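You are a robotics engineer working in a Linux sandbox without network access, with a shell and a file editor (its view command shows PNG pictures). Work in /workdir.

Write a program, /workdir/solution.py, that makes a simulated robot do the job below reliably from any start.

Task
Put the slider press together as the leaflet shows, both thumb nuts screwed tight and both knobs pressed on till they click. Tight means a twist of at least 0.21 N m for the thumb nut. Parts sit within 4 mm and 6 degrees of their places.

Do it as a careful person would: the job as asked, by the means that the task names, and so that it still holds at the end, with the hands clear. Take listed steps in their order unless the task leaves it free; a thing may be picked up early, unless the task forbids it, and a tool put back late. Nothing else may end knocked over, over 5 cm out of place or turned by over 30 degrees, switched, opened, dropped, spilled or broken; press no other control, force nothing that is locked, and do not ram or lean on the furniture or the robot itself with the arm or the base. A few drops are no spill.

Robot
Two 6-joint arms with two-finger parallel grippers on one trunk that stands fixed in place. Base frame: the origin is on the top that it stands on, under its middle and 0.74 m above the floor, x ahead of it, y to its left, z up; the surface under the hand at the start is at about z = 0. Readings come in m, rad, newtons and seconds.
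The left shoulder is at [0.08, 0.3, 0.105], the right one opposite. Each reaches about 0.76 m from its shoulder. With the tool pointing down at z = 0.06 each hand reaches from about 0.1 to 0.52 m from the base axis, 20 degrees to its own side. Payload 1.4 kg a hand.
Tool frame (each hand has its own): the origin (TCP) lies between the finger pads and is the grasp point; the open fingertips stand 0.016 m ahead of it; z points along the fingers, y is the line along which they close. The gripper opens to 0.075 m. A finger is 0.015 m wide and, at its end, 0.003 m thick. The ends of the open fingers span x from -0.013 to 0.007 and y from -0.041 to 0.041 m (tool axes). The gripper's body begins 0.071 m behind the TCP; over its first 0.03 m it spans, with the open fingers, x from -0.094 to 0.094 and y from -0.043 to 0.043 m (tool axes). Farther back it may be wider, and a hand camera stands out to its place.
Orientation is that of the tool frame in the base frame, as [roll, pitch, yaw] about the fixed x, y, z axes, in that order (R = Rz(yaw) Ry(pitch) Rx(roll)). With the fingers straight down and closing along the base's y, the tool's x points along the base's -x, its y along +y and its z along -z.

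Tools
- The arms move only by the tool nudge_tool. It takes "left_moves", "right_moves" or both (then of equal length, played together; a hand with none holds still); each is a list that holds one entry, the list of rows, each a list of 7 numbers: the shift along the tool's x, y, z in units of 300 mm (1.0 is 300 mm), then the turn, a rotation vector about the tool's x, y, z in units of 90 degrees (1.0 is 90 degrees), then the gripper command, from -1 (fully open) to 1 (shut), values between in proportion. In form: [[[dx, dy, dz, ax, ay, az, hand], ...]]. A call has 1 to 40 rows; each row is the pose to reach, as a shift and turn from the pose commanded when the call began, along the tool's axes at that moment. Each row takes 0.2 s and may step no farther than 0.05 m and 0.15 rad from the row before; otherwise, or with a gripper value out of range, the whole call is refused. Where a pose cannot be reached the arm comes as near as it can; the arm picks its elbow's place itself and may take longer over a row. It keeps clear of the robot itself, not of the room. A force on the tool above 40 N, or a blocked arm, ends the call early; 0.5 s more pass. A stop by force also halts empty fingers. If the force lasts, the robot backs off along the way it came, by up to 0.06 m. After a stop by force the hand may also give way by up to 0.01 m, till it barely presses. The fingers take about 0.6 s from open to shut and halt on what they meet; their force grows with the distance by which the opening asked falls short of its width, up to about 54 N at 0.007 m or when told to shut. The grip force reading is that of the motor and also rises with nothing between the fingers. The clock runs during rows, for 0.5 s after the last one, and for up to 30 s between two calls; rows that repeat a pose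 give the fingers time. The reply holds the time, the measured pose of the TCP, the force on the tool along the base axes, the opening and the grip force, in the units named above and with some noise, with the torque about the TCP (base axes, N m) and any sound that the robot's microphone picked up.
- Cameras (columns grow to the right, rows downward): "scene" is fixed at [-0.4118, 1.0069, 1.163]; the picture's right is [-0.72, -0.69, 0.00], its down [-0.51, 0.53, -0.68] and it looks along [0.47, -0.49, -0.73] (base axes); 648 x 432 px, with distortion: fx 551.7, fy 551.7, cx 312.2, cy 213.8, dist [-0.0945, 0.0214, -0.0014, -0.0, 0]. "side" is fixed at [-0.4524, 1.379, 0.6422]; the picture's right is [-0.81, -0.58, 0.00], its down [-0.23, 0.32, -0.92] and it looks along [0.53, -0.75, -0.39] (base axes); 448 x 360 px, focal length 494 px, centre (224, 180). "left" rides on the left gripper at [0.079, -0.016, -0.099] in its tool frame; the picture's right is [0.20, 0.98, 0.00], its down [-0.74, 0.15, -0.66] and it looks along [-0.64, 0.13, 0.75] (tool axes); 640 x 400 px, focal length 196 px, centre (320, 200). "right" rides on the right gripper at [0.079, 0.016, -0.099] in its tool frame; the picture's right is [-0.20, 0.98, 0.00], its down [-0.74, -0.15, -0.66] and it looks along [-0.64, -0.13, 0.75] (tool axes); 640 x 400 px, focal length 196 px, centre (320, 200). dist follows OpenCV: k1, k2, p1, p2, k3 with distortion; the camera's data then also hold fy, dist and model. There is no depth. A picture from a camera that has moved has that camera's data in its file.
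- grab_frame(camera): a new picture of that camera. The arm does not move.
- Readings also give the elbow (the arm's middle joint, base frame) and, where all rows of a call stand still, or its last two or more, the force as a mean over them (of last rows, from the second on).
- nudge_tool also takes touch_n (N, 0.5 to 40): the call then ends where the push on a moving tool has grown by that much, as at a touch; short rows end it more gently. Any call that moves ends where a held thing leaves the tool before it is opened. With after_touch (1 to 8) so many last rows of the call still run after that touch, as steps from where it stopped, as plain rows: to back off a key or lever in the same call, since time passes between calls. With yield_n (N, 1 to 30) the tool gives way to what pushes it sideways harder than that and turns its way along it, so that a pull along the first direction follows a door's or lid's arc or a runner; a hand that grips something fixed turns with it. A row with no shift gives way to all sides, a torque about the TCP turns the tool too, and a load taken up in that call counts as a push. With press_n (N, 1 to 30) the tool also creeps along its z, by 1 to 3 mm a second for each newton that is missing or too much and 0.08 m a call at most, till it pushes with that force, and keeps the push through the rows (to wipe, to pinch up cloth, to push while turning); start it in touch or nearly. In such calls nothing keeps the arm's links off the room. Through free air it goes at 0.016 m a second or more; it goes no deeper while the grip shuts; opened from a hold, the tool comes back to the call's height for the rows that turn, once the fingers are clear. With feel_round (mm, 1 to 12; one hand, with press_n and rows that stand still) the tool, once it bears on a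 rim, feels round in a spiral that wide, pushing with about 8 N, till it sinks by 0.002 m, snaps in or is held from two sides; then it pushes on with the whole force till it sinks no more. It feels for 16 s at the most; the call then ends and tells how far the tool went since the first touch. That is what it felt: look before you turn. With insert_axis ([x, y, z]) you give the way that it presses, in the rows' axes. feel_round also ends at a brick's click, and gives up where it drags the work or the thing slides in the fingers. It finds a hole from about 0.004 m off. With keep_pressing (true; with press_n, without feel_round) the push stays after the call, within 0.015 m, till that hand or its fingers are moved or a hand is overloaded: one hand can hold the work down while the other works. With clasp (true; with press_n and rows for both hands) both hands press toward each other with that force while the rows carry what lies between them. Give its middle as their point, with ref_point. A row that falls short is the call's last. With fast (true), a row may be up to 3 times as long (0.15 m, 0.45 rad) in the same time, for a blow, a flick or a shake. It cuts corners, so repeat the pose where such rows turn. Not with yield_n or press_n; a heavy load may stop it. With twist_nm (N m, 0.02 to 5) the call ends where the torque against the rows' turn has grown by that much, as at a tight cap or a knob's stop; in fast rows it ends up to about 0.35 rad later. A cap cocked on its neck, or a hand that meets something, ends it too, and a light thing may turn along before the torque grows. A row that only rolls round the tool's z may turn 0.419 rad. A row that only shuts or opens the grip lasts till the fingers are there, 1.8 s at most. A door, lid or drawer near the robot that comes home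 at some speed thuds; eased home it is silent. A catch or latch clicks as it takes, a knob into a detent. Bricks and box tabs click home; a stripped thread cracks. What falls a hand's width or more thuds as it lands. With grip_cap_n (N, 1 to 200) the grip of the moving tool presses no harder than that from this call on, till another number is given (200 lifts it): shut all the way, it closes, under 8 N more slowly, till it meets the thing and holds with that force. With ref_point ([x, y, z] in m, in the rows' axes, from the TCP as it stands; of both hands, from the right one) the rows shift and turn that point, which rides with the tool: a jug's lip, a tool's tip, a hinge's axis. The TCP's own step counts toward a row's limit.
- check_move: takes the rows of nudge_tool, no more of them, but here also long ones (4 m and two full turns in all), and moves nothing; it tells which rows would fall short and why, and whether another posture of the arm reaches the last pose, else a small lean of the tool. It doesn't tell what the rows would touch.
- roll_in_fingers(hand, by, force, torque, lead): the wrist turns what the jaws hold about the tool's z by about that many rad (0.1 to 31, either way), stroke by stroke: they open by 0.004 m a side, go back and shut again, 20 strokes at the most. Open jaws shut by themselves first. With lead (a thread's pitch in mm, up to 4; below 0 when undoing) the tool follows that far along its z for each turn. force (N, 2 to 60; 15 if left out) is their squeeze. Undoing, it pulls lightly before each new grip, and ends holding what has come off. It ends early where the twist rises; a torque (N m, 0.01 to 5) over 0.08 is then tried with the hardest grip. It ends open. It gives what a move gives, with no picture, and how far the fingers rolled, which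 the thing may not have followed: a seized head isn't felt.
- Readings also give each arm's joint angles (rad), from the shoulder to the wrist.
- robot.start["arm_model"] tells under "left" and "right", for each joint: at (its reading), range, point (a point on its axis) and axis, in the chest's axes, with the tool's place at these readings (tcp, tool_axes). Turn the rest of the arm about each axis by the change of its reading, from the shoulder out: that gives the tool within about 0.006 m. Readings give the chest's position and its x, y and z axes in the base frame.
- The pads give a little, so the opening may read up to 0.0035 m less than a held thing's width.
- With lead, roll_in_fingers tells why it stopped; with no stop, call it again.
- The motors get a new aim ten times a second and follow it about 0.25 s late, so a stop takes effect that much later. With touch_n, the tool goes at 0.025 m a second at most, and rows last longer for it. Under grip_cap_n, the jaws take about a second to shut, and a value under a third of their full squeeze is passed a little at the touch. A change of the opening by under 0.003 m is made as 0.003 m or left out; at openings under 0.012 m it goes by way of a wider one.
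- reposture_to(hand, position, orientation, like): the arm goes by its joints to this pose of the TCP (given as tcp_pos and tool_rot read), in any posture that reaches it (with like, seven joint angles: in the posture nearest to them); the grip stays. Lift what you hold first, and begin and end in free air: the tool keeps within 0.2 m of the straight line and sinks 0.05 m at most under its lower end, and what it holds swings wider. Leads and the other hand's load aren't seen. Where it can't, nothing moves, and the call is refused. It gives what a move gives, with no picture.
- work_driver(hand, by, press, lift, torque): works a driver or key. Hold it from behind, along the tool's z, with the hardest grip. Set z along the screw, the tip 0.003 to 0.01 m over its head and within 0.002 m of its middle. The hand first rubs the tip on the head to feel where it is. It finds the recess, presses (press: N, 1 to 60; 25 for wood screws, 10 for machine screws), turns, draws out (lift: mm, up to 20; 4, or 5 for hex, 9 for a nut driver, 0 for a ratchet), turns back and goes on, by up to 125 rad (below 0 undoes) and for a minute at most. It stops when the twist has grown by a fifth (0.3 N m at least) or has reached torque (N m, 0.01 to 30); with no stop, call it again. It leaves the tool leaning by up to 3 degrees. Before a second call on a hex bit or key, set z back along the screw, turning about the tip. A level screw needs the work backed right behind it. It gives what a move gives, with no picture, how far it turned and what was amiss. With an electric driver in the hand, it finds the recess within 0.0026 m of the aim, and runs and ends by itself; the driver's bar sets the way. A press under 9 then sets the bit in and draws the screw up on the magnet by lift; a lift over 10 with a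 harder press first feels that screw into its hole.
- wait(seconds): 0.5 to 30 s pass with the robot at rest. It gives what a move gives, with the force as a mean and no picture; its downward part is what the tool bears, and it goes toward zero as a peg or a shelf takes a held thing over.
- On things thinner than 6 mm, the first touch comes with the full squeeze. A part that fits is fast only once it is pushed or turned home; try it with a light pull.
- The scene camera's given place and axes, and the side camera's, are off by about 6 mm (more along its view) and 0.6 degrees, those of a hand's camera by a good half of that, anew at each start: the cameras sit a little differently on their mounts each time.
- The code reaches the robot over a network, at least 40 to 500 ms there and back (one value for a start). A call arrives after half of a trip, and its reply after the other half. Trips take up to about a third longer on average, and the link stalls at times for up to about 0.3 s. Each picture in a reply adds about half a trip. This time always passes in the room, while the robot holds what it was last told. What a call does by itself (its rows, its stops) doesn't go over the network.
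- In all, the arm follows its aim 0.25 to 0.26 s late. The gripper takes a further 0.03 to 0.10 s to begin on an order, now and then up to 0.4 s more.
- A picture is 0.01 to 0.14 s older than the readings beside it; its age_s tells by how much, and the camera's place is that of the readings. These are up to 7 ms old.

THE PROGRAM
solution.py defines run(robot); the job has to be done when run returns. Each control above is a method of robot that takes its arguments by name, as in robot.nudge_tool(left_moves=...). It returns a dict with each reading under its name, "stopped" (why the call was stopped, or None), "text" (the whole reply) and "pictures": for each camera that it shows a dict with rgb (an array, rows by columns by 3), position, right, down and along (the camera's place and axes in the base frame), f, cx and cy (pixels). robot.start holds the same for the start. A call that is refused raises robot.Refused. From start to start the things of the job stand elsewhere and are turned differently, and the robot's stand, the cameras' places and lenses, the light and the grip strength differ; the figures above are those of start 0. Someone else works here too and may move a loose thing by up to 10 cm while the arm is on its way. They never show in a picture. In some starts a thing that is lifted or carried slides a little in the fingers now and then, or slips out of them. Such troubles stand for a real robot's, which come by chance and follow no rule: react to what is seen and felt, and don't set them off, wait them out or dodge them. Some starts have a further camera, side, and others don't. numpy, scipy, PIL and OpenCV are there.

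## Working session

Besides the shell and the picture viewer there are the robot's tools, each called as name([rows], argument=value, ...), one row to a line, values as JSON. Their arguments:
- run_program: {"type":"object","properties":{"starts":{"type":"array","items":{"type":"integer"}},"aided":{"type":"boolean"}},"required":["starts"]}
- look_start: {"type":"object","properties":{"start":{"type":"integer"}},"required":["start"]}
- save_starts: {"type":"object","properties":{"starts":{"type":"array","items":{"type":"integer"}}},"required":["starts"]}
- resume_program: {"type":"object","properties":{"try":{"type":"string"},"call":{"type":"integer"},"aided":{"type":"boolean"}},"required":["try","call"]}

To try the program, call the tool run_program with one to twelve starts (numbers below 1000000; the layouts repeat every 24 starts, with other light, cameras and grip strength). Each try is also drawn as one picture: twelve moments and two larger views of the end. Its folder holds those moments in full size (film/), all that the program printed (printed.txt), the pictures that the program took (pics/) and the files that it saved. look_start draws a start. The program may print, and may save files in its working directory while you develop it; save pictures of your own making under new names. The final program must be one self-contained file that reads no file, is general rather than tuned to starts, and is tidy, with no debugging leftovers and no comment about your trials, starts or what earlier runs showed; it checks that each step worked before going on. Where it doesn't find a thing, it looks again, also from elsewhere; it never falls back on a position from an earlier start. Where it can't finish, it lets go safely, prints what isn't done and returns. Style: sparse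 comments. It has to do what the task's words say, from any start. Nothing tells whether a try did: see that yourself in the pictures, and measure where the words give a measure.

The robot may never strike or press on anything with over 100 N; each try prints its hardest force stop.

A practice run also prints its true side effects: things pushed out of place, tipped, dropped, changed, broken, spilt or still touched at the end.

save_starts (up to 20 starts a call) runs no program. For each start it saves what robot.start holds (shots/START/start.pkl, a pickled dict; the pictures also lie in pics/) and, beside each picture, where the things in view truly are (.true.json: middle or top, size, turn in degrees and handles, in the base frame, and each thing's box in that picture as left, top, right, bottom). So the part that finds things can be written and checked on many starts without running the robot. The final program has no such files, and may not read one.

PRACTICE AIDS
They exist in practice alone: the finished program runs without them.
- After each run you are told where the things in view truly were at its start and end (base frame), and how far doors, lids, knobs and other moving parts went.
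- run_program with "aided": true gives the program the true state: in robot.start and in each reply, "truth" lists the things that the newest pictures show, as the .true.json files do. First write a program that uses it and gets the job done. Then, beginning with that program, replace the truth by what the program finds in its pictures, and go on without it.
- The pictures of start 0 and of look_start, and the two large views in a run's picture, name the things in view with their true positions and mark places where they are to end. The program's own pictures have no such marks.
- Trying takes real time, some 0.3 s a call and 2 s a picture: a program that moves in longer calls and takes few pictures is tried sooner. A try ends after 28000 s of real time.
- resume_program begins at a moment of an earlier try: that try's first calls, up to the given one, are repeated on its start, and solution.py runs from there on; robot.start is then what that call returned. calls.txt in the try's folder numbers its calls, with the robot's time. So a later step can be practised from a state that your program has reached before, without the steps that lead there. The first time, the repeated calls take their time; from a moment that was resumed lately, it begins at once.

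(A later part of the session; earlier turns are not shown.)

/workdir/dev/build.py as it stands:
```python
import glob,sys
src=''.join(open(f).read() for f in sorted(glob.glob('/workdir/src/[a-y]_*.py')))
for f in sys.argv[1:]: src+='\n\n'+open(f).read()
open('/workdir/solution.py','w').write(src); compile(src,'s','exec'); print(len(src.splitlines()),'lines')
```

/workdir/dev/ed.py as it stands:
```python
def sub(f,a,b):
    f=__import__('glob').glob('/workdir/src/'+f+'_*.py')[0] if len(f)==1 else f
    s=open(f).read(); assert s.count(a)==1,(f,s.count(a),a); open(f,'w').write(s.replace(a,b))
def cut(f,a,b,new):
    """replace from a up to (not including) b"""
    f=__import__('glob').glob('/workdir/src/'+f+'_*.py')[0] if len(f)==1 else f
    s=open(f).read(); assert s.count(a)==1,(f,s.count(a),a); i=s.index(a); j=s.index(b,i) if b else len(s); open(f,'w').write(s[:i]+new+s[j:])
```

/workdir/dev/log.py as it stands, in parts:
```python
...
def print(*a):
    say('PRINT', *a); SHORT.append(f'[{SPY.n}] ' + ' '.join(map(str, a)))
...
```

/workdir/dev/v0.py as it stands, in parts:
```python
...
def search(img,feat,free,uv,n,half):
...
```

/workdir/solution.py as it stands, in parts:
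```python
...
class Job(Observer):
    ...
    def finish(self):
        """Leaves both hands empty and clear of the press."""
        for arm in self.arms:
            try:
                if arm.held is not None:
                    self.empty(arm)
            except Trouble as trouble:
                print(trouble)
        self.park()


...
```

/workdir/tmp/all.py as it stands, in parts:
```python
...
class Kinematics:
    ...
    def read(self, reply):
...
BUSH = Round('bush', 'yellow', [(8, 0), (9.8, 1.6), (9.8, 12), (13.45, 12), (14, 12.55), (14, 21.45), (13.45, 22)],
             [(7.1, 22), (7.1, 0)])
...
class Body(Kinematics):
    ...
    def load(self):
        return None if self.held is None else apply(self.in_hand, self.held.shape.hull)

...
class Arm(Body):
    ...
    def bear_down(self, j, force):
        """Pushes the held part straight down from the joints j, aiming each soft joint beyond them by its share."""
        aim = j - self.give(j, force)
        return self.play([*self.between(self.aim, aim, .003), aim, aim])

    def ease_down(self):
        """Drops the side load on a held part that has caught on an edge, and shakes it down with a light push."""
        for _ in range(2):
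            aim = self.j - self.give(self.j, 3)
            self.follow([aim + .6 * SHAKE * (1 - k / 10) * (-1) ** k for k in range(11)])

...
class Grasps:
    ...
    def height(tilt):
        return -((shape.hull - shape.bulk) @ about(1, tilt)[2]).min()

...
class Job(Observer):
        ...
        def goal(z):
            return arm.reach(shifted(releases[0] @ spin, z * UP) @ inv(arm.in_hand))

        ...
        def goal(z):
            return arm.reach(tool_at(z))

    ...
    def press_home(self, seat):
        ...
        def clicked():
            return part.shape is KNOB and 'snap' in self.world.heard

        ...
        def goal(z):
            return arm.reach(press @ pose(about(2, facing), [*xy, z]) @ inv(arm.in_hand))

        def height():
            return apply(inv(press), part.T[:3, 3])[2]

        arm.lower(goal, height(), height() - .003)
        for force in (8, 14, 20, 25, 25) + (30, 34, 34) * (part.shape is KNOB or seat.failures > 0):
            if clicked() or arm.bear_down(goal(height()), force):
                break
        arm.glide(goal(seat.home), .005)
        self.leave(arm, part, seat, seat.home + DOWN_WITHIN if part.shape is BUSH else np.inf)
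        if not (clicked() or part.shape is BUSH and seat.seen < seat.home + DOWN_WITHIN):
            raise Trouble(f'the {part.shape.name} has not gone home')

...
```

```bash
cd /workdir && python3 - <<'E'
import pickle,numpy as np
np.set_printoptions(precision=2,suppress=True,linewidth=200)
for st,n0,arm in ((174,622,'left'),(182,515,'right'),(185,471,'right'),(169,465,'left')):
    L=pickle.load(open(f'runs/032_start{st}/log.pkl','rb'))
    print(st)
    for n,name,kw,r in L['calls']:
        if n0<=n<n0+24 and name=='nudge_tool' and arm+'_moves' in kw:
            print('  ',n,len(kw[arm+'_moves'][0]),'tz %.2f'%r[arm+'_torque'][2],'yaw %.1f'%np.degrees(r[arm+'_tool_rot'][2]),'w %.1f'%(1e3*r[arm+'_grip_width']),'g %.0f'%r[arm+'_grip_force'],'F',r[arm+'_ft_force'],'z %.4f'%r[arm+'_tcp_pos'][2], r.get('heard') or '')
            if r[arm+'_grip_width']>.033 and n>n0+2: break
E
```

```text
174
   622 18 tz -0.02 yaw 154.2 w 28.9 g 50 F [ 0.1 -0.4  0.9] z 0.1367 
   623 3 tz 0.19 yaw 153.8 w 28.9 g 50 F [1.6 0.5 0.9] z 0.1366 
   624 3 tz 0.32 yaw 153.0 w 28.9 g 50 F [-0.5 -1.   0.3] z 0.1365 
   625 3 tz 0.37 yaw 151.3 w 28.9 g 50 F [-1.2 -0.3  0.2] z 0.1365 
   626 3 tz 0.34 yaw 149.4 w 28.9 g 50 F [ 0.1 -0.8  0.4] z 0.1364 
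   627 3 tz 0.28 yaw 147.0 w 28.9 g 50 F [-0.6 -0.7  0. ] z 0.1364 
   628 3 tz 0.29 yaw 144.6 w 28.9 g 50 F [1.1 0.  0.9] z 0.1364 
   629 3 tz 0.18 yaw 142.5 w 28.5 g 50 F [-0.7 -1.6  0.8] z 0.1364 
   630 3 tz 0.12 yaw 139.9 w 28.5 g 50 F [ 1.2 -0.5  1.6] z 0.1364 
   631 3 tz 0.15 yaw 138.3 w 28.1 g 51 F [-1.1 -0.7  0.2] z 0.1363 
   632 3 tz 0.25 yaw 136.7 w 28.1 g 50 F [-0.5 -0.7  0.9] z 0.1363 
   633 3 tz 0.32 yaw 135.2 w 28.1 g 50 F [-1.9 -1.3  0.3] z 0.1363 
   634 3 tz 0.41 yaw 133.6 w 28.1 g 50 F [-1.7 -1.5  0.5] z 0.1363 
   635 2 tz 0.09 yaw 131.5 w 37.0 g 0 F [-0.4 -1.5  0.1] z 0.1359 
182
   515 18 tz -0.03 yaw 176.4 w 28.8 g 54 F [-0.1  1.2  0.7] z 0.1404 
   516 3 tz 0.13 yaw 176.1 w 28.8 g 54 F [-0.9 -0.1  0.7] z 0.1402 
   517 3 tz 0.37 yaw 175.2 w 28.8 g 54 F [-1.9 -1.8  0.5] z 0.1401 
   518 3 tz 0.40 yaw 173.5 w 28.8 g 54 F [-1.  -1.2  0.3] z 0.1402 
   519 3 tz 0.41 yaw 171.9 w 28.8 g 53 F [-1.6 -2.1  0.7] z 0.1401 
   520 3 tz 0.39 yaw 169.7 w 28.8 g 54 F [-2.3 -1.3  0.6] z 0.1401 
   521 3 tz 0.35 yaw 167.3 w 28.8 g 54 F [0.  0.3 1.7] z 0.1399 
   522 3 tz 0.28 yaw 165.0 w 28.8 g 54 F [-1.4 -0.6  0.4] z 0.1397 
   523 3 tz 0.24 yaw 162.3 w 28.5 g 54 F [-2.6 -2.5  0. ] z 0.1400 
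   524 3 tz 0.18 yaw 159.7 w 28.5 g 54 F [1.3 2.2 1.8] z 0.1400 
   525 3 tz 0.12 yaw 157.9 w 28.2 g 54 F [-2.  -0.9  0.1] z 0.1398 
   526 3 tz 0.17 yaw 156.3 w 28.2 g 54 F [-0.6 -1.9  0.3] z 0.1399 
   527 3 tz 0.24 yaw 154.7 w 28.2 g 54 F [-1.7 -1.5  0.4] z 0.1399 
   528 2 tz 0.05 yaw 153.4 w 37.1 g 0 F [-0.6  0.1  0.4] z 0.1385 
185
   471 18 tz -0.06 yaw 163.3 w 28.8 g 54 F [-0.4  0.7  0.3] z 0.1379 
   472 3 tz 0.18 yaw 163.0 w 28.8 g 54 F [0.9 1.  1.2] z 0.1379 
   473 3 tz 0.32 yaw 162.1 w 28.8 g 54 F [-0.8 -0.3  0.2] z 0.1378 
   474 3 tz 0.40 yaw 160.5 w 28.8 g 55 F [ 1.6  0.  -0.2] z 0.1379 
   475 3 tz 0.43 yaw 158.8 w 28.8 g 54 F [ 0.7 -1.3  0.9] z 0.1378 
   476 3 tz 0.44 yaw 157.3 w 28.8 g 54 F [0.2 1.5 0.1] z 0.1379 
   477 3 tz 0.44 yaw 155.4 w 28.8 g 54 F [ 0.3  0.4 -0.1] z 0.1378 
   478 3 tz 0.44 yaw 152.5 w 28.8 g 54 F [1.3 0.2 0.4] z 0.1379 
   479 3 tz 0.40 yaw 150.4 w 28.8 g 54 F [1.9 0.9 1.5] z 0.1378 
   480 3 tz 0.37 yaw 147.9 w 28.8 g 54 F [0.  0.7 1.1] z 0.1378 
   481 3 tz 0.24 yaw 145.6 w 28.6 g 54 F [0.3 0.5 0.5] z 0.1376 
   482 3 tz 0.28 yaw 143.6 w 28.6 g 54 F [1.5 1.8 0.6] z 0.1377 
   483 3 tz 0.19 yaw 140.7 w 28.4 g 53 F [ 0.2 -0.9 -0.5] z 0.1376 
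   484 3 tz 0.23 yaw 139.2 w 28.2 g 54 F [0.2 0.5 0.4] z 0.1377 
   485 3 tz 0.32 yaw 137.6 w 28.2 g 54 F [0.7 0.1 1.1] z 0.1376 
   486 3 tz 0.46 yaw 136.3 w 27.9 g 54 F [0.2 0.3 0.1] z 0.1376 
   487 2 tz 0.10 yaw 134.1 w 37.0 g 0 F [0.5 1.8 0.4] z 0.1377 
169
   465 18 tz -0.12 yaw 92.3 w 28.9 g 53 F [ 1.4 -1.5  2.5] z 0.1378 
   466 3 tz 0.29 yaw 92.1 w 28.9 g 54 F [-0.6 -2.1  2.3] z 0.1376 
   467 3 tz 0.30 yaw 90.7 w 28.7 g 53 F [-3.5  1.6  0.1] z 0.1375 
   468 3 tz 0.27 yaw 88.8 w 28.6 g 53 F [-2.4  0.2  0.1] z 0.1374 
   469 3 tz 0.24 yaw 86.4 w 28.5 g 53 F [-3.4  1.9 -0.5] z 0.1374 
   470 3 tz 0.25 yaw 84.1 w 28.3 g 53 F [-3.3  1.5  0.2] z 0.1375 
   471 3 tz 0.37 yaw 82.9 w 28.2 g 53 F [-3.4  1.2 -0.1] z 0.1375 
   472 3 tz 0.41 yaw 81.2 w 28.2 g 53 F [-0.2 -2.1  0.3] z 0.1376 
   473 3 tz 0.40 yaw 79.1 w 28.2 g 52 F [-3.5  1.   0.1] z 0.1375 
   474 2 tz 0.10 yaw 77.5 w 37.2 g 0 F [-2.5  0.5 -1.9] z 0.1370 
```

```bash
cd /workdir && grep -H 'bear .*passed its limit' runs/*/log.txt | cut -c1-140; echo; grep -H '!!.*passed its limit' runs/*/log.txt | cut -c1-150 | wc -l; python3 - <<'E'
import glob,re
for f in sorted(glob.glob('/workdir/runs/03[2]_*/log.txt')+glob.glob('/workdir/runs/027_*/log.txt')):
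    L=open(f).read().splitlines(); out=[]; cur=None
    g=[float(l.split()[-1]) for l in L if ' grip 0 -> ' in l]
    for l in L:
        if 'press_home' in l: cur=[l.split()[-1][0]]; out.append(cur)
        m=re.search(r'bear (\d+) .*F \[.*?, .*?, (.*?)\] \[\s*\S+\s+\S+\s+(\S+?)\s*\]',l)
        if m: cur.append(f'{float(m[2]):.0f}/{float(m[3]):.0f}')
    print(f[14:26],'grip %.0f'%sorted(g)[len(g)//2],' | '.join(' '.join(c) for c in out if len(c)>1 and c[0]=='b'),'| k',[len(c)-1 for c in out if c[0]=='k'])
E
```

```text
runs/032_start173/log.txt: 686  1519  1743  bear 25 stopped in row 5 (left hand): the force on the tool passed its limit at 57 N (the readin

1
027_start144 grip 54 b 5/111 10/108 18/105 21/100 25/99 | b 6/104 13/103 19/102 22/98 24/97 | k [4, 3]
027_start146 grip 55 b 6/111 12/108 16/104 23/102 23/100 | b 6/111 9/107 18/103 23/100 23/99 | k [4, 3]
027_start147 grip 57 b 7/102 13/101 18/99 22/94 26/93 | b 7/110 13/107 18/104 22/98 26/97 | k [3, 3]
027_start148 grip 52 b 6/103 13/102 18/101 23/99 25/99 | b 5/103 12/102 18/101 23/99 24/99 | k [3, 4]
027_start153 grip 59 b 6/111 11/108 16/103 22/99 24/97 | b 8/111 12/108 18/105 22/100 24/98 | k [4, 3]
027_start154 grip 54 b 8/104 14/103 19/103 23/100 25/98 | b 8/111 11/107 17/103 23/100 25/99 | k [3, 4]
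027_start159 grip 50 b 7/103 15/103 19/102 24/99 25/99 | b 9/104 13/104 19/103 21/99 25/98 | k [3, 3]
027_start160 grip 55 b 7/104 12/102 18/100 23/96 26/94 | b 8/110 12/107 18/101 21/97 26/95 | k [3, 3]
027_start162 grip 56 b 6/112 12/109 17/106 21/101 23/99 | b 7/104 12/103 18/101 21/99 24/99 | k [3, 4]
027_start165 grip 56 b 10/103 14/102 18/100 23/98 24/97 | b 7/110 12/106 15/101 24/98 26/96 | k [4, 3]
027_start166 grip 57 b 6/111 10/108 19/105 23/100 26/100 | b 8/102 13/101 19/100 24/98 24/98 | k [4, 3]
027_start167 grip 55 b 7/103 12/103 19/102 23/99 24/97 | b 7/103 11/102 19/102 22/98 24/97 | k [3, 3]
032_start169 grip 53 b 6/104 12/102 20/102 22/98 26/97 | b 7/103 13/103 17/102 20/101 24/100 | k [4, 4]
032_start173 grip 57 b 6/114 12/112 19/112 4/102 | b 7/104 13/102 20/102 24/99 25/97 | k [3, 3]
032_start174 grip 50 b 6/103 14/102 19/102 22/98 24/97 | b 4/111 11/106 18/103 22/100 23/98 | k [4, 3]
032_start175 grip 51 b 7/103 13/102 18/102 23/98 26/97 | b 6/111 12/108 14/102 23/99 24/97 27/96 31/95 32/95 | k [3, 3]
032_start176 grip 54 b 7/103 12/102 20/101 23/98 23/95 | b 9/103 13/102 18/101 23/100 26/99 | k [4, 4]
032_start179 grip 53 b 8/104 13/102 19/101 24/95 26/94 | b 8/103 14/102 19/101 23/99 25/98 | k [3, 3]
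032_start180 grip 50 b 6/110 12/106 19/101 25/96 25/94 | b 6/111 12/107 17/102 22/99 25/99 | k [3, 3]
032_start181 grip 53 b 6/111 12/109 17/105 22/101 25/99 | b 4/103 14/103 20/102 22/99 23/98 | k [4, 3]
032_start182 grip 54 b 9/114 12/112 15/100 23/96 26/95 | b 7/102 14/101 20/100 24/98 26/98 | k [3, 4]
032_start185 grip 54 b 7/103 14/102 16/100 25/98 21/95 | b 7/109 12/107 18/103 22/98 25/96 | k [4, 3]
032_start187 grip 50 b 6/110 11/107 17/104 21/99 25/98 | b 3/104 11/102 21/101 23/98 24/97 | k [4, 4]
032_start188 grip 58 b 7/102 15/101 19/99 24/97 25/97 | b 6/102 14/101 19/100 23/97 25/96 | k [3, 3]
```

```bash
cd /workdir && grep -n 'does not go down' runs/032_start179/log.txt; awk '$1>=205 && $1<=345' runs/032_start179/log.txt | grep -v -E 'settle|press \[' | cut -c1-190 | head -130
```

```text
202: 240   490   615 PRINT left plunger: the plunger does not go down
203: 240   490   615 recover Trouble('the plunger does not go down') left plunger
 208   422   551  grip 0 -> 10.9 52.8
 210   424   553 held [0.45] 0.8 13 [ 6.1  0.1 11.8 -0.1  1.5  0.1] w 10.9
 212   426   555 held [0.83] 0.83 1 [-0.6 -0.2  1.5  0.2 -1.7  0.1] w 10.9
 212   426   555 insert right left plunger
 214   432   559  held [0.78] 0.78 1 [ 0.   0.1  0.2 -0.1 -0.  -0. ] w 10.9
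 214   432   559  SIGHT [-24.5  21.1 170.8] tilt [-8.2 -7.6]  F [-2.8, -3.7, -5.0]
 216   434   561  held [0.85] 0.85 1 [ 0.1  0.  -0.4  0.   0.   0. ] w 10.9
 216   434   561  SIGHT [-2.5 40.7 78.4] tilt [0.3 0.3]  F [4.8, 5.8, 3.9]
 221   449   571  held [0.86] 0.86 1 [-0.  -0.1  0.1  0.  -0.1  0. ] w 10.9
 221   449   572  SIGHT [-0.  40.3 63.7] tilt [0.1 0. ]  F [0.7, 1.0, -1.6]
 226   461   579  held [0.84] 0.84 1 [ 0.1 -0.1 -0.1  0.1  0.   0. ] w 10.9
 226   461   579  SIGHT [-0.9 42.2 64.5] tilt [-0.  0.]  F [-2.3, -0.4, -1.0]
 228   465   583  held [0.81] 0.81 1 [-0.  -0.  -0.1  0.  -0.1  0. ] w 10.9
 228   465   583  SIGHT [ 0.4 41.8 52.7] tilt [-0.  -0.1]  F [2.7, 1.7, -0.7]
 230   470   590  held [0.6] 0.6 1 [ 3.5  0.7 -1.2 -0.6  3.8 -0.3] w 10.9
 230   470   590  SIGHT [-3.8 40.5 41.8] tilt [3.  1.8]  F [3.7, 4.1, 4.5]
 232   474   595  held [0.7] 0.7 1 [-0.4 -0.4  1.1  0.4 -0.8  0.2] w 10.9
 232   474   595  SIGHT [-2.6 40.8 42. ] tilt [-1.1 -0.5]  F [-0.1, -0.1, 3.5]
 234   478   600  held [0.69] 0.69 1 [ 0.4 -0.1 -1.   0.   0.8  0. ] w 10.9
 234   478   600  SIGHT [-2.3 39.7 42.6] tilt [0.3 0.1]  F [-2.1, -2.5, 0.8]
 236   482   606  held [0.69] 0.69 1 [-0.2  0.3  0.9 -0.2 -0.7 -0.1] w 10.9
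 236   482   606  SIGHT [-2.1 41.1 41.9] tilt [-0.5 -0.8]  F [3.1, 2.8, 7.8]
 238   486   611  held [0.67] 0.67 1 [ 0.  -0.1  0.1  0.  -0.1  0. ] w 10.9
 238   486   611  SIGHT [-1.9 41.2 41.7] tilt [-0.5 -0.5]  F [3.3, 5.3, 4.6]
 240   490   615  held [0.67] 0.67 1 [ 0.3 -0.3 -1.2  0.3  0.9  0.1] w 10.9
 240   490   615  SIGHT [-1.9 39.9 42.7] tilt [0.3 0.2]  F [5.4, 5.3, 6.3]
 240   490   615 PRINT left plunger: the plunger does not go down
 240   490   615 recover Trouble('the plunger does not go down') left plunger
 241   492   617  put_down right 
 243   495   620   held [0.79] 0.79 2 [-2.  -0.   4.5 -0.1 -2.4 -0.1] w 10.9
 246   501   623   grip 27 -> 26.7 0.1
 247   502   623 === advance left plunger
 247   502   624 move right plunger@[180.   60.    9.9]t0 cost 0.3 steep 15 at [ 0.  0. 70.] open 0.028 cpu 1
 247   502   624 close_on right plunger@[180.   60.    9.9]t0 cost 0.3 steep 15 at [ 0.  0. 70.] open 0.028
 249   504   625  still plunger True [0.79] [0.9 0.7 0.  0.1 0.  0. ] 
 251   506   626  still plunger True [0.8] [ 0.5 -0.2 -0.3  0.1  0.1  0. ] 
 256   520   632  grip 0 -> 10.9 52.4
 258   522   633 held [0.89] 0.89 1 [ 0.2  0.1 -0.6 -0.2 -0.1 -0.1] w 10.9
 258   522   633 insert right left plunger
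 260   524   635  held [0.71] 0.71 1 [-0.1  0.2  0.1 -0.2 -0.2 -0.1] w 10.9
 260   524   635  SIGHT [-23.4  17.  167.3] tilt [-7.8 -7.6]  F [-3.1, -2.4, -7.2]
 262   527   637  held [0.78] 0.78 1 [ 0.2 -0.2 -0.2  0.2  0.3  0.1] w 10.9
 262   527   637  SIGHT [ 0.1 40.4 93.3] tilt [0.2 0.2]  F [-4.1, -3.7, -3.5]
 267   544   647  held [0.86] 0.86 1 [-0.  -0.2 -0.1  0.3 -0.1  0.1] w 10.9
 267   544   647  SIGHT [-0.7 42.6 65.8] tilt [-0.3 -0.1]  F [-1.0, -2.0, -2.2]
 271   552   652  held [0.87] 0.87 1 [ 0. -0. -0.  0.  0.  0.] w 10.9
 271   552   652  SIGHT [ 0.1 41.9 65.4] tilt [-0.  0.]  F [0.9, 1.4, 0.0]
 273   556   656  held [0.84] 0.84 1 [-0.1 -0.1 -0.   0.1 -0.2  0. ] w 10.9
 273   556   656  SIGHT [-0.  42.1 53.7] tilt [-0.3 -0.2]  F [1.7, 2.0, 1.3]
 275   562   662  held [0.7] 0.7 1 [-0.2 -0.2  0.9  0.   0.6  0. ] w 10.9
 275   562   662  SIGHT [ 0.6 42.9 36.2] tilt [0.2 0.4]  F [3.3, 3.9, 2.4]
 276   563   663  leave right plunger@[361.9  -7.2  46.7]t0 left plunger
 277   564   664   grip 20 -> 19.8 0.0
 279   566   666   LOCATE [0.86, 0.67, 0.66, 0.49, 0.58, 0.56, 0.52, 0.52, 0.52, 0.48] [-0.1 42.1 36.4] tilt [0.2 0.1] 
 279   566   666 === advance left plunger
 279   566   666 === advance right plunger
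 279   566   666 move right plunger@[ 456.6 -253.2   15. ]t13 cost 0.6 steep 3 at [ 0.  0. 70.] open 0.028 cpu 0
 279   566   666 close_on right plunger@[ 456.6 -253.2   15. ]t13 cost 0.6 steep 3 at [ 0.  0. 70.] open 0.028
 281   569   667  still plunger True [0.84] [ 0.5  0.1 -0.3  0.3 -0.1  0. ] 
 283   571   669  still plunger True [0.87] [-0.4  0.2 -0.3  0.2  0.1 -0. ] 
 289   589   675  grip 0 -> 10.9 52.3
 291   590   676 held [0.86] 0.86 1 [-0.4  0.1 -0.8 -0.2  0.  -0.1] w 10.9
 291   590   676 insert right right plunger
 293   594   679  held [0.78] 0.78 1 [ 0.2  0.  -0.2  0.   0.1  0. ] w 10.9
 293   594   679  SIGHT [-24.8 -64.2 169.3] tilt [-9.  -5.4]  F [1.8, 0.5, 1.6]
 295   596   682  held [0.85] 0.85 1 [-0.2  0.   0.   0.  -0.2  0. ] w 10.9
 295   596   682  SIGHT [ -1.  -45.7  91.3] tilt [-0.2  0.4]  F [-7.0, -4.1, -6.0]
 300   613   693  held [0.88] 0.88 1 [ 0.  -0.1 -0.1  0.1 -0.1  0. ] w 10.9
 300   613   693  SIGHT [ -0.4 -41.5  64.6] tilt [-0.1  0. ]  F [-1.5, -0.5, -1.4]
 302   617   697  held [0.8] 0.8 1 [ 0.  -0.1 -0.   0.1 -0.   0. ] w 10.9
 302   617   697  SIGHT [  0.4 -41.9  52.2] tilt [-0. -0.]  F [-1.3, -1.8, -3.4]
 304   622   704  held [0.74] 0.74 1 [-0.  -0.1  0.6  0.1  0.6  0. ] w 10.9
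 304   622   704  SIGHT [  0.8 -41.8  36.2] tilt [0.1 0.1]  F [-6.3, -6.3, -3.3]
 305   624   706  leave right plunger@[361.1 -92.1  46.6]t0 right plunger
 306   625   708   grip 20 -> 19.8 0.1
 308   627   709   LOCATE [0.67, 0.75, 0.73, 0.57, 0.57, 0.55, 0.55, 0.56, 0.53, 0.49] [  0.1 -42.1  36.2] tilt [0.2 0.2] 
 308   627   709 === advance right plunger
 308   627   709 === advance bridge
 308   627   709 move left bridge@[577.8 283.   10.9]t3 cost 1.3 steep 27 at [0.  0.  8.5] open 0.052 cpu 0
 308   627   709 close_on left bridge@[577.8 283.   10.9]t3 cost 1.3 steep 27 at [0.  0.  8.5] open 0.052
 311   636   713  still bridge True [0.92] [ 0.8 -0.2 -1.4 -0.5 -0.6 -0.1] 
 313   638   714  still bridge True [0.91] [-0.7  0.4  1.2  0.   0.1  0.1] 
 319   655   721  grip 0 -> 35.6 53.1
 321   657   722 held [0.87] 0.87 1 [ 0.3 -0.  -1.7 -0.   0.3  0. ] w 35.6
 321   657   722 insert left bridge
 322   659   723  !! nudge_tool stopped in row 3 (left hand): the held thing left the tool; the commanded pose is now the measured one {'stopped in row 3 (left hand)': 'the held thing left t
 322   659   723 PRINT bridge: a bridge slipped out of the fingers
 322   659   723 recover Lost('a bridge slipped out of the fingers') bridge
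 323   660   724  grip 9 -> 9.9 0.0
 324   661   724  inspect bridge@[610.4 270.  117.3]t11
 330   669   728   now bridge@[581.9 283.9  10.4]t3 1.19 
 330   669   728   missing []
 330   669   728 === advance bridge
 330   669   728 move left bridge@[581.9 283.9  10.4]t3 cost 1.4 steep 28 at [0.  0.  8.5] open 0.052 cpu 0
 330   669   728 close_on left bridge@[581.9 283.9  10.4]t3 cost 1.4 steep 28 at [0.  0.  8.5] open 0.052
 332   674   730  still bridge True [0.9] [ 1.  -1.1 -0.8  0.  -0.4 -0.1] 
 334   675   732  still bridge False [0.31, 0.31, 0.31, 0.31, 0.31, 0.07, 0.07] [0. 0. 0. 0. 0. 0.] 
 334   675   732 PRINT bridge: a bridge is not where it was
 334   675   732 recover Lost('a bridge is not where it was') bridge
 336   679   733  inspect bridge@[582.9 282.8   9.6]t2
 343   693   740   now bridge@[651.8 270.9   8.4]t2 0.89 
 343   693   740   missing []
 343   693   740 === advance bridge
 343   693   740 move left bridge@[651.8 270.9   8.4]t2 cost 2.8 steep 36 at [0.  0.  8.5] open 0.052 cpu 0
 343   693   740 close_on left bridge@[651.8 270.9   8.4]t2 cost 2.8 steep 36 at [0.  0.  8.5] open 0.052
 345   697   741  still bridge True [0.91] [ 0.1 -0.8 -0.8  0.7 -0.3 -0. ] 
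```

```bash
cd /workdir/dev && cat r.py && grep -n -E 'press_home|bear' ../runs/032_start182/log.txt | head -8 | cut -c1-150 && cat > e.py <<'E'
from ed import *
sub('n', """            if clicked() or arm.bear_down(goal(height()), force):
                break
""", """            if part.shape is BUSH and force > 8 and height() > seat.laid - .003:
                arm.ease_down()
            if clicked() or arm.bear_down(goal(height()), force):
                break
""")
E
python3 e.py
```

```text
RESUME = [('027_start153', 130), ('027_start147', 98), ('027_start144', 491), ('027_start166', 327), ('027_start154', 243)]
508: 737  1577  1798 press_home left bush
518: 751  1611  1831  bear 8 None F [2.3, 1.1, 9.2] [ -0.5  40.1 113.6] tilt [-0.1  0.1]
519: 752  1614  1840  bear 14 None F [-1.0, -0.4, 12.2] [ -1.6  39.5 112.1] tilt [-0.2  0.2]
520: 753  1616  1849  bear 20 None F [1.4, 1.1, 14.6] [-4.6 39.7 99.9] tilt [1.7 1.1]
521: 754  1620  1860  bear 25 None F [-1.2, 0.2, 22.7] [-5.6 38.3 96.1] tilt [1.1 0.7]
522: 755  1622  1865  bear 25 None F [1.4, 0.9, 25.9] [-5.3 38.6 94.8] tilt [1.  0.6]
566: 801  1725  1966 press_home right bush
576: 812  1745  1993  bear 8 None F [-1.5, 0.1, 6.6] [ -1.8 -42.6 102. ] tilt [-0.7 -0.2]
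```

```bash
cd /workdir && echo "RESUME = [('032_start173', 672), ('032_start182', 737)]" > dev/r.py && python3 dev/build.py dev/log.py dev/r.py
```

```text
2341 lines
```

resume_program(try="032_start173", call=672)

```text
start 173: the program ran to its end; ended at 1533 s after 19 calls; force stops 0; side effects: none; picture: runs/033_start173/film.png
truly, at the start (base frame, m): press bridge middle [0.572, 0.346, 0.012], turned -25.0 degrees; forming disc middle [0.17, 0.356, 0.006], turned -95.0 degrees; forming ring middle [0.243, 0.492, 0.026], turned -3.0 degrees; plunger middle [0.184, -0.192, 0.061], turned 57.0 degrees; guide bush middle [0.353, 0.306, 0.019], turned 94.0 degrees; forming disc middle [0.391, 0.472, 0.014], turned -3.0 degrees; forming ring middle [0.279, 0.298, 0.029], turned 152.0 degrees; plunger middle [0.366, -0.211, 0.061], turned 3.0 degrees; guide bush middle [0.203, 0.136, 0.011], turned 38.0 degrees; thumb nut middle [0.515, -0.046, 0.008], turned 105.0 degrees; press knob middle [0.34, -0.399, 0.025], turned -94.0 degrees; thumb nut middle [0.224, -0.382, 0.016], turned 110.0 degrees; press knob middle [0.448, -0.366, 0.025], turned -56.0 degrees; blue board middle [0.312, -0.284, 0.004], turned -70.0 degrees; blue board middle [0.388, 0.365, 0.004], turned -90.0 degrees; press base middle [0.358, 0.05, 0.065], turned -90.0 degrees
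truly, at the end (base frame, m): press bridge middle [0.358, 0.051, 0.109], turned -90.0 degrees; forming disc middle [0.358, 0.092, 0.031], turned 175.0 degrees; forming ring middle [0.358, 0.092, 0.04], turned -17.0 degrees; plunger middle [0.358, 0.008, 0.09], turned 73.0 degrees; guide bush middle [0.358, 0.008, 0.114], turned 58.0 degrees; forming disc middle [0.358, 0.008, 0.031], turned -2.0 degrees; forming ring middle [0.358, 0.008, 0.04], turned -173.0 degrees; plunger middle [0.358, 0.091, 0.09], turned 33.0 degrees; guide bush middle [0.203, 0.136, 0.011], turned 38.0 degrees; thumb nut middle [0.358, 0.157, 0.122], turned 107.0 degrees; press knob middle [0.34, -0.399, 0.025], turned -94.0 degrees; thumb nut middle [0.358, -0.057, 0.122], turned -168.0 degrees; press knob middle [0.448, -0.366, 0.025], turned -56.0 degrees; press base middle [0.358, 0.05, 0.065], turned -90.0 degrees; leaflet middle [0.663, 0.036, 0.133], turned -87.0 degrees; blue board middle [0.312, -0.284, 0.004], turned -70.0 degrees

calls 691 t 1532 cpu 1 wall 1607 130 63
```

```bash
cd /workdir && cut -c1-170 runs/033_start173/log.txt | head -32
```

```text
 672  1490  1518 === advance right bush
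 672  1490  1518 press_home right bush
 672  1490  1518  close_on left bush@[354.7   7.7 128. ]t0 cost 0.0 steep 23 at [ 0.  0. 22.] open 0.036
 674  1491  1520   still bush True [0.76] [-1.4  1.   0.1 -0.  -0.   0. ] 
 676  1493  1521   still bush True [0.71] [-0.2 -1.3  1.  -0.  -0.1 -0. ] 
 677  1496  1523   settle [ 0.5 -0.4 -0.3 -0.  -0.   0.1]
 679  1503  1526   settle [ 0.1 -0.2  0.4  0.  -0.1 -0. ]
 680  1504  1529   grip 0 -> 26.5 56.8
 681  1504  1530  held [0.7] 0.7 1 [ 0.1 -0.1  0.3 -0.1  0.1 -0. ] w 26.5
 681  1504  1530  press [0.91, 0.61] [-0.4 -0.8  0.2  0.1 -0.3  0.2]
 681  1504  1530  SIGHT [ -0.5 -40.8 114.6] tilt [ 0.  -0.1]  F [-0.6, -0.1, 0.5]
 683  1511  1545  bear 8 None F [0.6, -0.1, 3.9] [ -2.9 -40.4 103.5] tilt [ 1.  -1.5]
 684  1515  1558  bear 14 None F [-0.9, 0.5, 12.5] [ -3.  -40.5 102. ] tilt [ 0.4 -0.8]
 685  1518  1568  bear 20 None F [-1.1, 0.8, 19.4] [ -3.7 -39.3 100.5] tilt [ 0.3 -0.9]
 686  1521  1579  bear 25 None F [-0.2, -0.2, 24.2] [ -6.  -38.3  95.6] tilt [ 1.  -1.5]
 687  1523  1586  bear 25 None F [0.9, -0.9, 25.1] [ -5.4 -37.9  94.2] tilt [ 0.8 -1.4]
 688  1529  1605  leave left bush@[353.4   7.8 117.8]t0 right bush 
 689  1530  1606   grip 36 -> 35.5 0.1
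 691  1532  1607   press [0.73, 0.67] [-0.7 -1.  -0.2  0.1 -0.2  0.1]
 691  1532  1607   LOCATE [0.73, 0.67, 0.73, 0.74, 0.35, 0.38, 0.34, 0.25, 0.18, 0.25, 0.18, 0.17, 0.22, 0.29, 0.17, 0.27, 0.23] [ -0.3 -41.7 103.3] tilt [-0.5  0.6] 
 691  1532  1607 Traceback (most recent call last):
  File "solution.py", line 2334, in run
    _run(SPY)
    ~~~~^^^^^
  File "solution.py", line 2192, in run
    step()
    ~~~~^^
  File "solution.py", line 1859, in assemble
    self.advance(seat)
    ~~~~~~~~~~~~^^^^^^
  File "solution.py", line 2320, in advance
    if RESUME and sum('=== advance' in l for l in TXT) >= STOP: raise SystemExit
```

resume_program(try="032_start182", call=737)

```text
start 182: the program ran to its end; ended at 1643 s after 25 calls; force stops 0; side effects: none; picture: runs/034_start182/film.png
truly, at the start (base frame, m): press bridge middle [0.515, 0.255, 0.014], turned -89.0 degrees; forming disc middle [0.253, 0.064, 0.014], turned -34.0 degrees; forming ring middle [0.083, 0.134, 0.021], turned -55.0 degrees; plunger middle [0.133, -0.481, 0.053], turned -129.0 degrees; guide bush middle [0.354, 0.35, 0.011], turned -95.0 degrees; forming disc middle [0.448, 0.041, 0.014], turned 106.0 degrees; forming ring middle [0.624, 0.07, 0.021], turned -54.0 degrees; plunger middle [0.343, -0.614, 0.061], turned -170.0 degrees; guide bush middle [0.158, 0.316, 0.011], turned -140.0 degrees; thumb nut middle [0.23, -0.135, 0.008], turned 131.0 degrees; press knob middle [0.253, -0.542, 0.025], turned -79.0 degrees; thumb nut middle [0.467, -0.225, 0.008], turned -61.0 degrees; press knob middle [0.248, -0.605, 0.025], turned -111.0 degrees; blue board middle [0.388, 0.165, 0.004], turned -90.0 degrees; press base middle [0.358, -0.15, 0.065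], turned -90.0 degrees; leaflet middle [0.636, -0.24, 0.133], turned -80.0 degrees
truly, at the end (base frame, m): press bridge middle [0.357, -0.149, 0.109], turned -90.0 degrees; forming disc middle [0.358, -0.108, 0.031], turned -145.0 degrees; forming ring middle [0.358, -0.108, 0.04], turned -66.0 degrees; plunger middle [0.358, -0.108, 0.09], turned -30.0 degrees; guide bush middle [0.358, -0.108, 0.114], turned -149.0 degrees; forming disc middle [0.358, -0.192, 0.031], turned -28.0 degrees; forming ring middle [0.358, -0.192, 0.04], turned -98.0 degrees; plunger middle [0.357, -0.193, 0.09], turned -94.0 degrees; guide bush middle [0.158, 0.316, 0.011], turned -140.0 degrees; thumb nut middle [0.358, -0.043, 0.122], turned 109.0 degrees; press knob middle [0.253, -0.542, 0.025], turned -79.0 degrees; thumb nut middle [0.358, -0.257, 0.122], turned -134.0 degrees; press knob middle [0.248, -0.605, 0.025], turned -111.0 degrees; press base middle [0.358, -0.15, 0.065], turned -90.0 degrees; leaflet middle [0.636, -0.24, 0.133], turned -80.0 degrees; blue board middle [0.388, 0.165, 0.004], turned -90.0 degrees

calls 762 t 1643 cpu 1 wall 1531 131 64
```

```bash
cd /workdir && grep -v -E 'File|\^|still|settle' runs/034_start182/log.txt | cut -c1-170 | head -24; grep -n -A6 'for force in' src/n_job.py
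```

```text
 737  1577  1421 === advance left bush
 737  1577  1421 press_home left bush
 737  1577  1421  close_on right bush@[ 351.  -114.8  128. ]t0 cost 0.0 steep 15 at [ 0.  0. 22.] open 0.036
 747  1601  1434   grip 0 -> 26.6 54.2
 748  1601  1435  held [0.77] 0.77 1 [-0.2  0.  -0.2  0.2 -0.3  0.1] w 26.6
 748  1601  1435  press [0.85, 0.77] [ 1.2 -1.3 -0.1 -0.1 -0.6 -0.4]
 748  1601  1435  SIGHT [ -0.6  42.3 115. ] tilt [-0.  -0.2]  F [-0.6, -0.7, -0.1]
 750  1607  1448  bear 8 None F [-0.9, 0.1, 6.5] [ -0.4  40.4 113.3] tilt [-0.2  0.2]
 750  1607  1448  ease_down
 753  1617  1472  bear 14 None F [-1.3, 0.1, 12.2] [ -1.5  39.3 112.1] tilt [0.2 0.5]
 753  1617  1472  ease_down
 756  1629  1500  bear 20 None F [2.0, 1.9, 13.8] [ -4.2  38.8 100. ] tilt [1.8 1.5]
 757  1633  1512  bear 25 None F [0.1, 1.1, 22.4] [-5.3 37.9 96.5] tilt [1.1 1. ]
 758  1635  1516  bear 25 None F [1.0, 1.4, 25.7] [-4.8 38.4 95.7] tilt [0.9 0.8]
 759  1640  1529  leave right bush@[ 350.  -115.8  116.2]t0 left bush 
 760  1641  1530   grip 36 -> 35.8 0.1
 762  1643  1531   press [0.92, 0.81] [ 1.5 -1.1 -0.4 -0.  -0.6 -0.3]
 762  1643  1531   LOCATE [0.92, 0.81, 0.77, 0.78, 0.37, 0.39, 0.31, 0.28, 0.21, 0.17, 0.23, 0.24, 0.16, 0.2, 0.19, 0.11, 0.1] [ -0.5  42.4 103.7] tilt [-0.5  0.1] 
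 762  1643  1531 Traceback (most recent call last):
    _run(SPY)
    step()
    self.advance(seat)
    if RESUME and sum('=== advance' in l for l in TXT) >= STOP: raise SystemExit
SystemExit
347:        for force in (8, 14, 20, 25, 25) + (30, 34, 34) * (part.shape is KNOB or seat.failures > 0):
348-            if part.shape is BUSH and force > 8 and height() > seat.laid - .003:
349-                arm.ease_down()
350-            if clicked() or arm.bear_down(goal(height()), force):
351-                break
352-        arm.glide(goal(seat.home), .005)
353-        self.leave(arm, part, seat, seat.home + DOWN_WITHIN if part.shape is BUSH else np.inf)
```

```bash
cd /workdir/dev && cat > e.py <<'E'
from ed import *
sub('n', """            if part.shape is BUSH and force > 8 and height() > seat.laid - .003:
                arm.ease_down()
""", "")
sub('n', """            step()
        except Trouble as trouble:
""", """            step()
        except Exception as trouble:
""")
E
python3 e.py && cd .. && python3 dev/build.py && cp solution.py tmp/solution_final1.py && grep -n -E 'open\(|truth|pickle|import |print\(' solution.py && tail -14 solution.py && grep -n '#' solution.py | grep -v -- '-----' | cut -c1-150
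```

```text
2194 lines
7:import copy
8:import itertools
10:import cv2
11:import numpy as np
12:from scipy.optimize import linear_sum_assignment
13:from scipy.sparse.csgraph import dijkstra
1863:                print(f'{seat.name}: {trouble}')
2182:                print(trouble)
2192:            print(f'Stopped: {trouble}.')
2194:    print('Not done: ' + ', '.join(undone) + '.' if undone else 'The press is together.')
            except Trouble as trouble:
                print(trouble)
        self.park()


def run(robot):
    job = Job(robot)
    for step in (job.work, job.finish):
        try:
            step()
        except Exception as trouble:
            print(f'Stopped: {trouble}.')
    undone = [seat.name for seat in job.seats if not seat.done]
    print('Not done: ' + ', '.join(undone) + '.' if undone else 'The press is together.')
104:# Joints here: swing, shoulder, elbow, wrist pitch, wrist lean, roll; the same for both arms.
184:# What separates the true arm from its readings: foot pose, joint zeros, sag per N m,
185:# play (swing, lean, roll) and the camera's seat, each with its expected spread.
189:# A finger in slices: z, far edge (x) and thickness; its near edge is at FINGER_FRONT.
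416:# An outline is a set of points on a thing's visible edges, with the direction across each edge.
451:# Straight stretches of a finger's outline: both ends (mm), the outward side and the points to use.
604:# A part's origin is the middle of its underside when it stands as the leaflet shows it.
644:        # Along each ray, within each band of the section: the squared radius less that of the band's cone.
1172:# The leaflet's red panel and its body, from the middle of its lower edge.
1424:# Where the fingers' ends may take each part: height on its axis, width there and a cost. The bridge is also
1425:# taken off its middle, or turned a quarter, by its two large holes.
1606:# For each part: its distance from the press's middle, its height when home and when merely laid on,
1607:# and the heights at which it has to find its way over or into an earlier part.
1653:# Survey poses about each arm's foot: bearing, distance, height, pitch and roll.
1659:# How a held part may have slid: aside, down and turning; first the likelier ways.
1827:# Tries at a part that hangs up: away from the camera, where it is measured worst, and across.
1843:        # Of each pair, the seat farther from the shoulders comes first.
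2126:                # The fingers may creep round on the nut before the full twist is reached.
```

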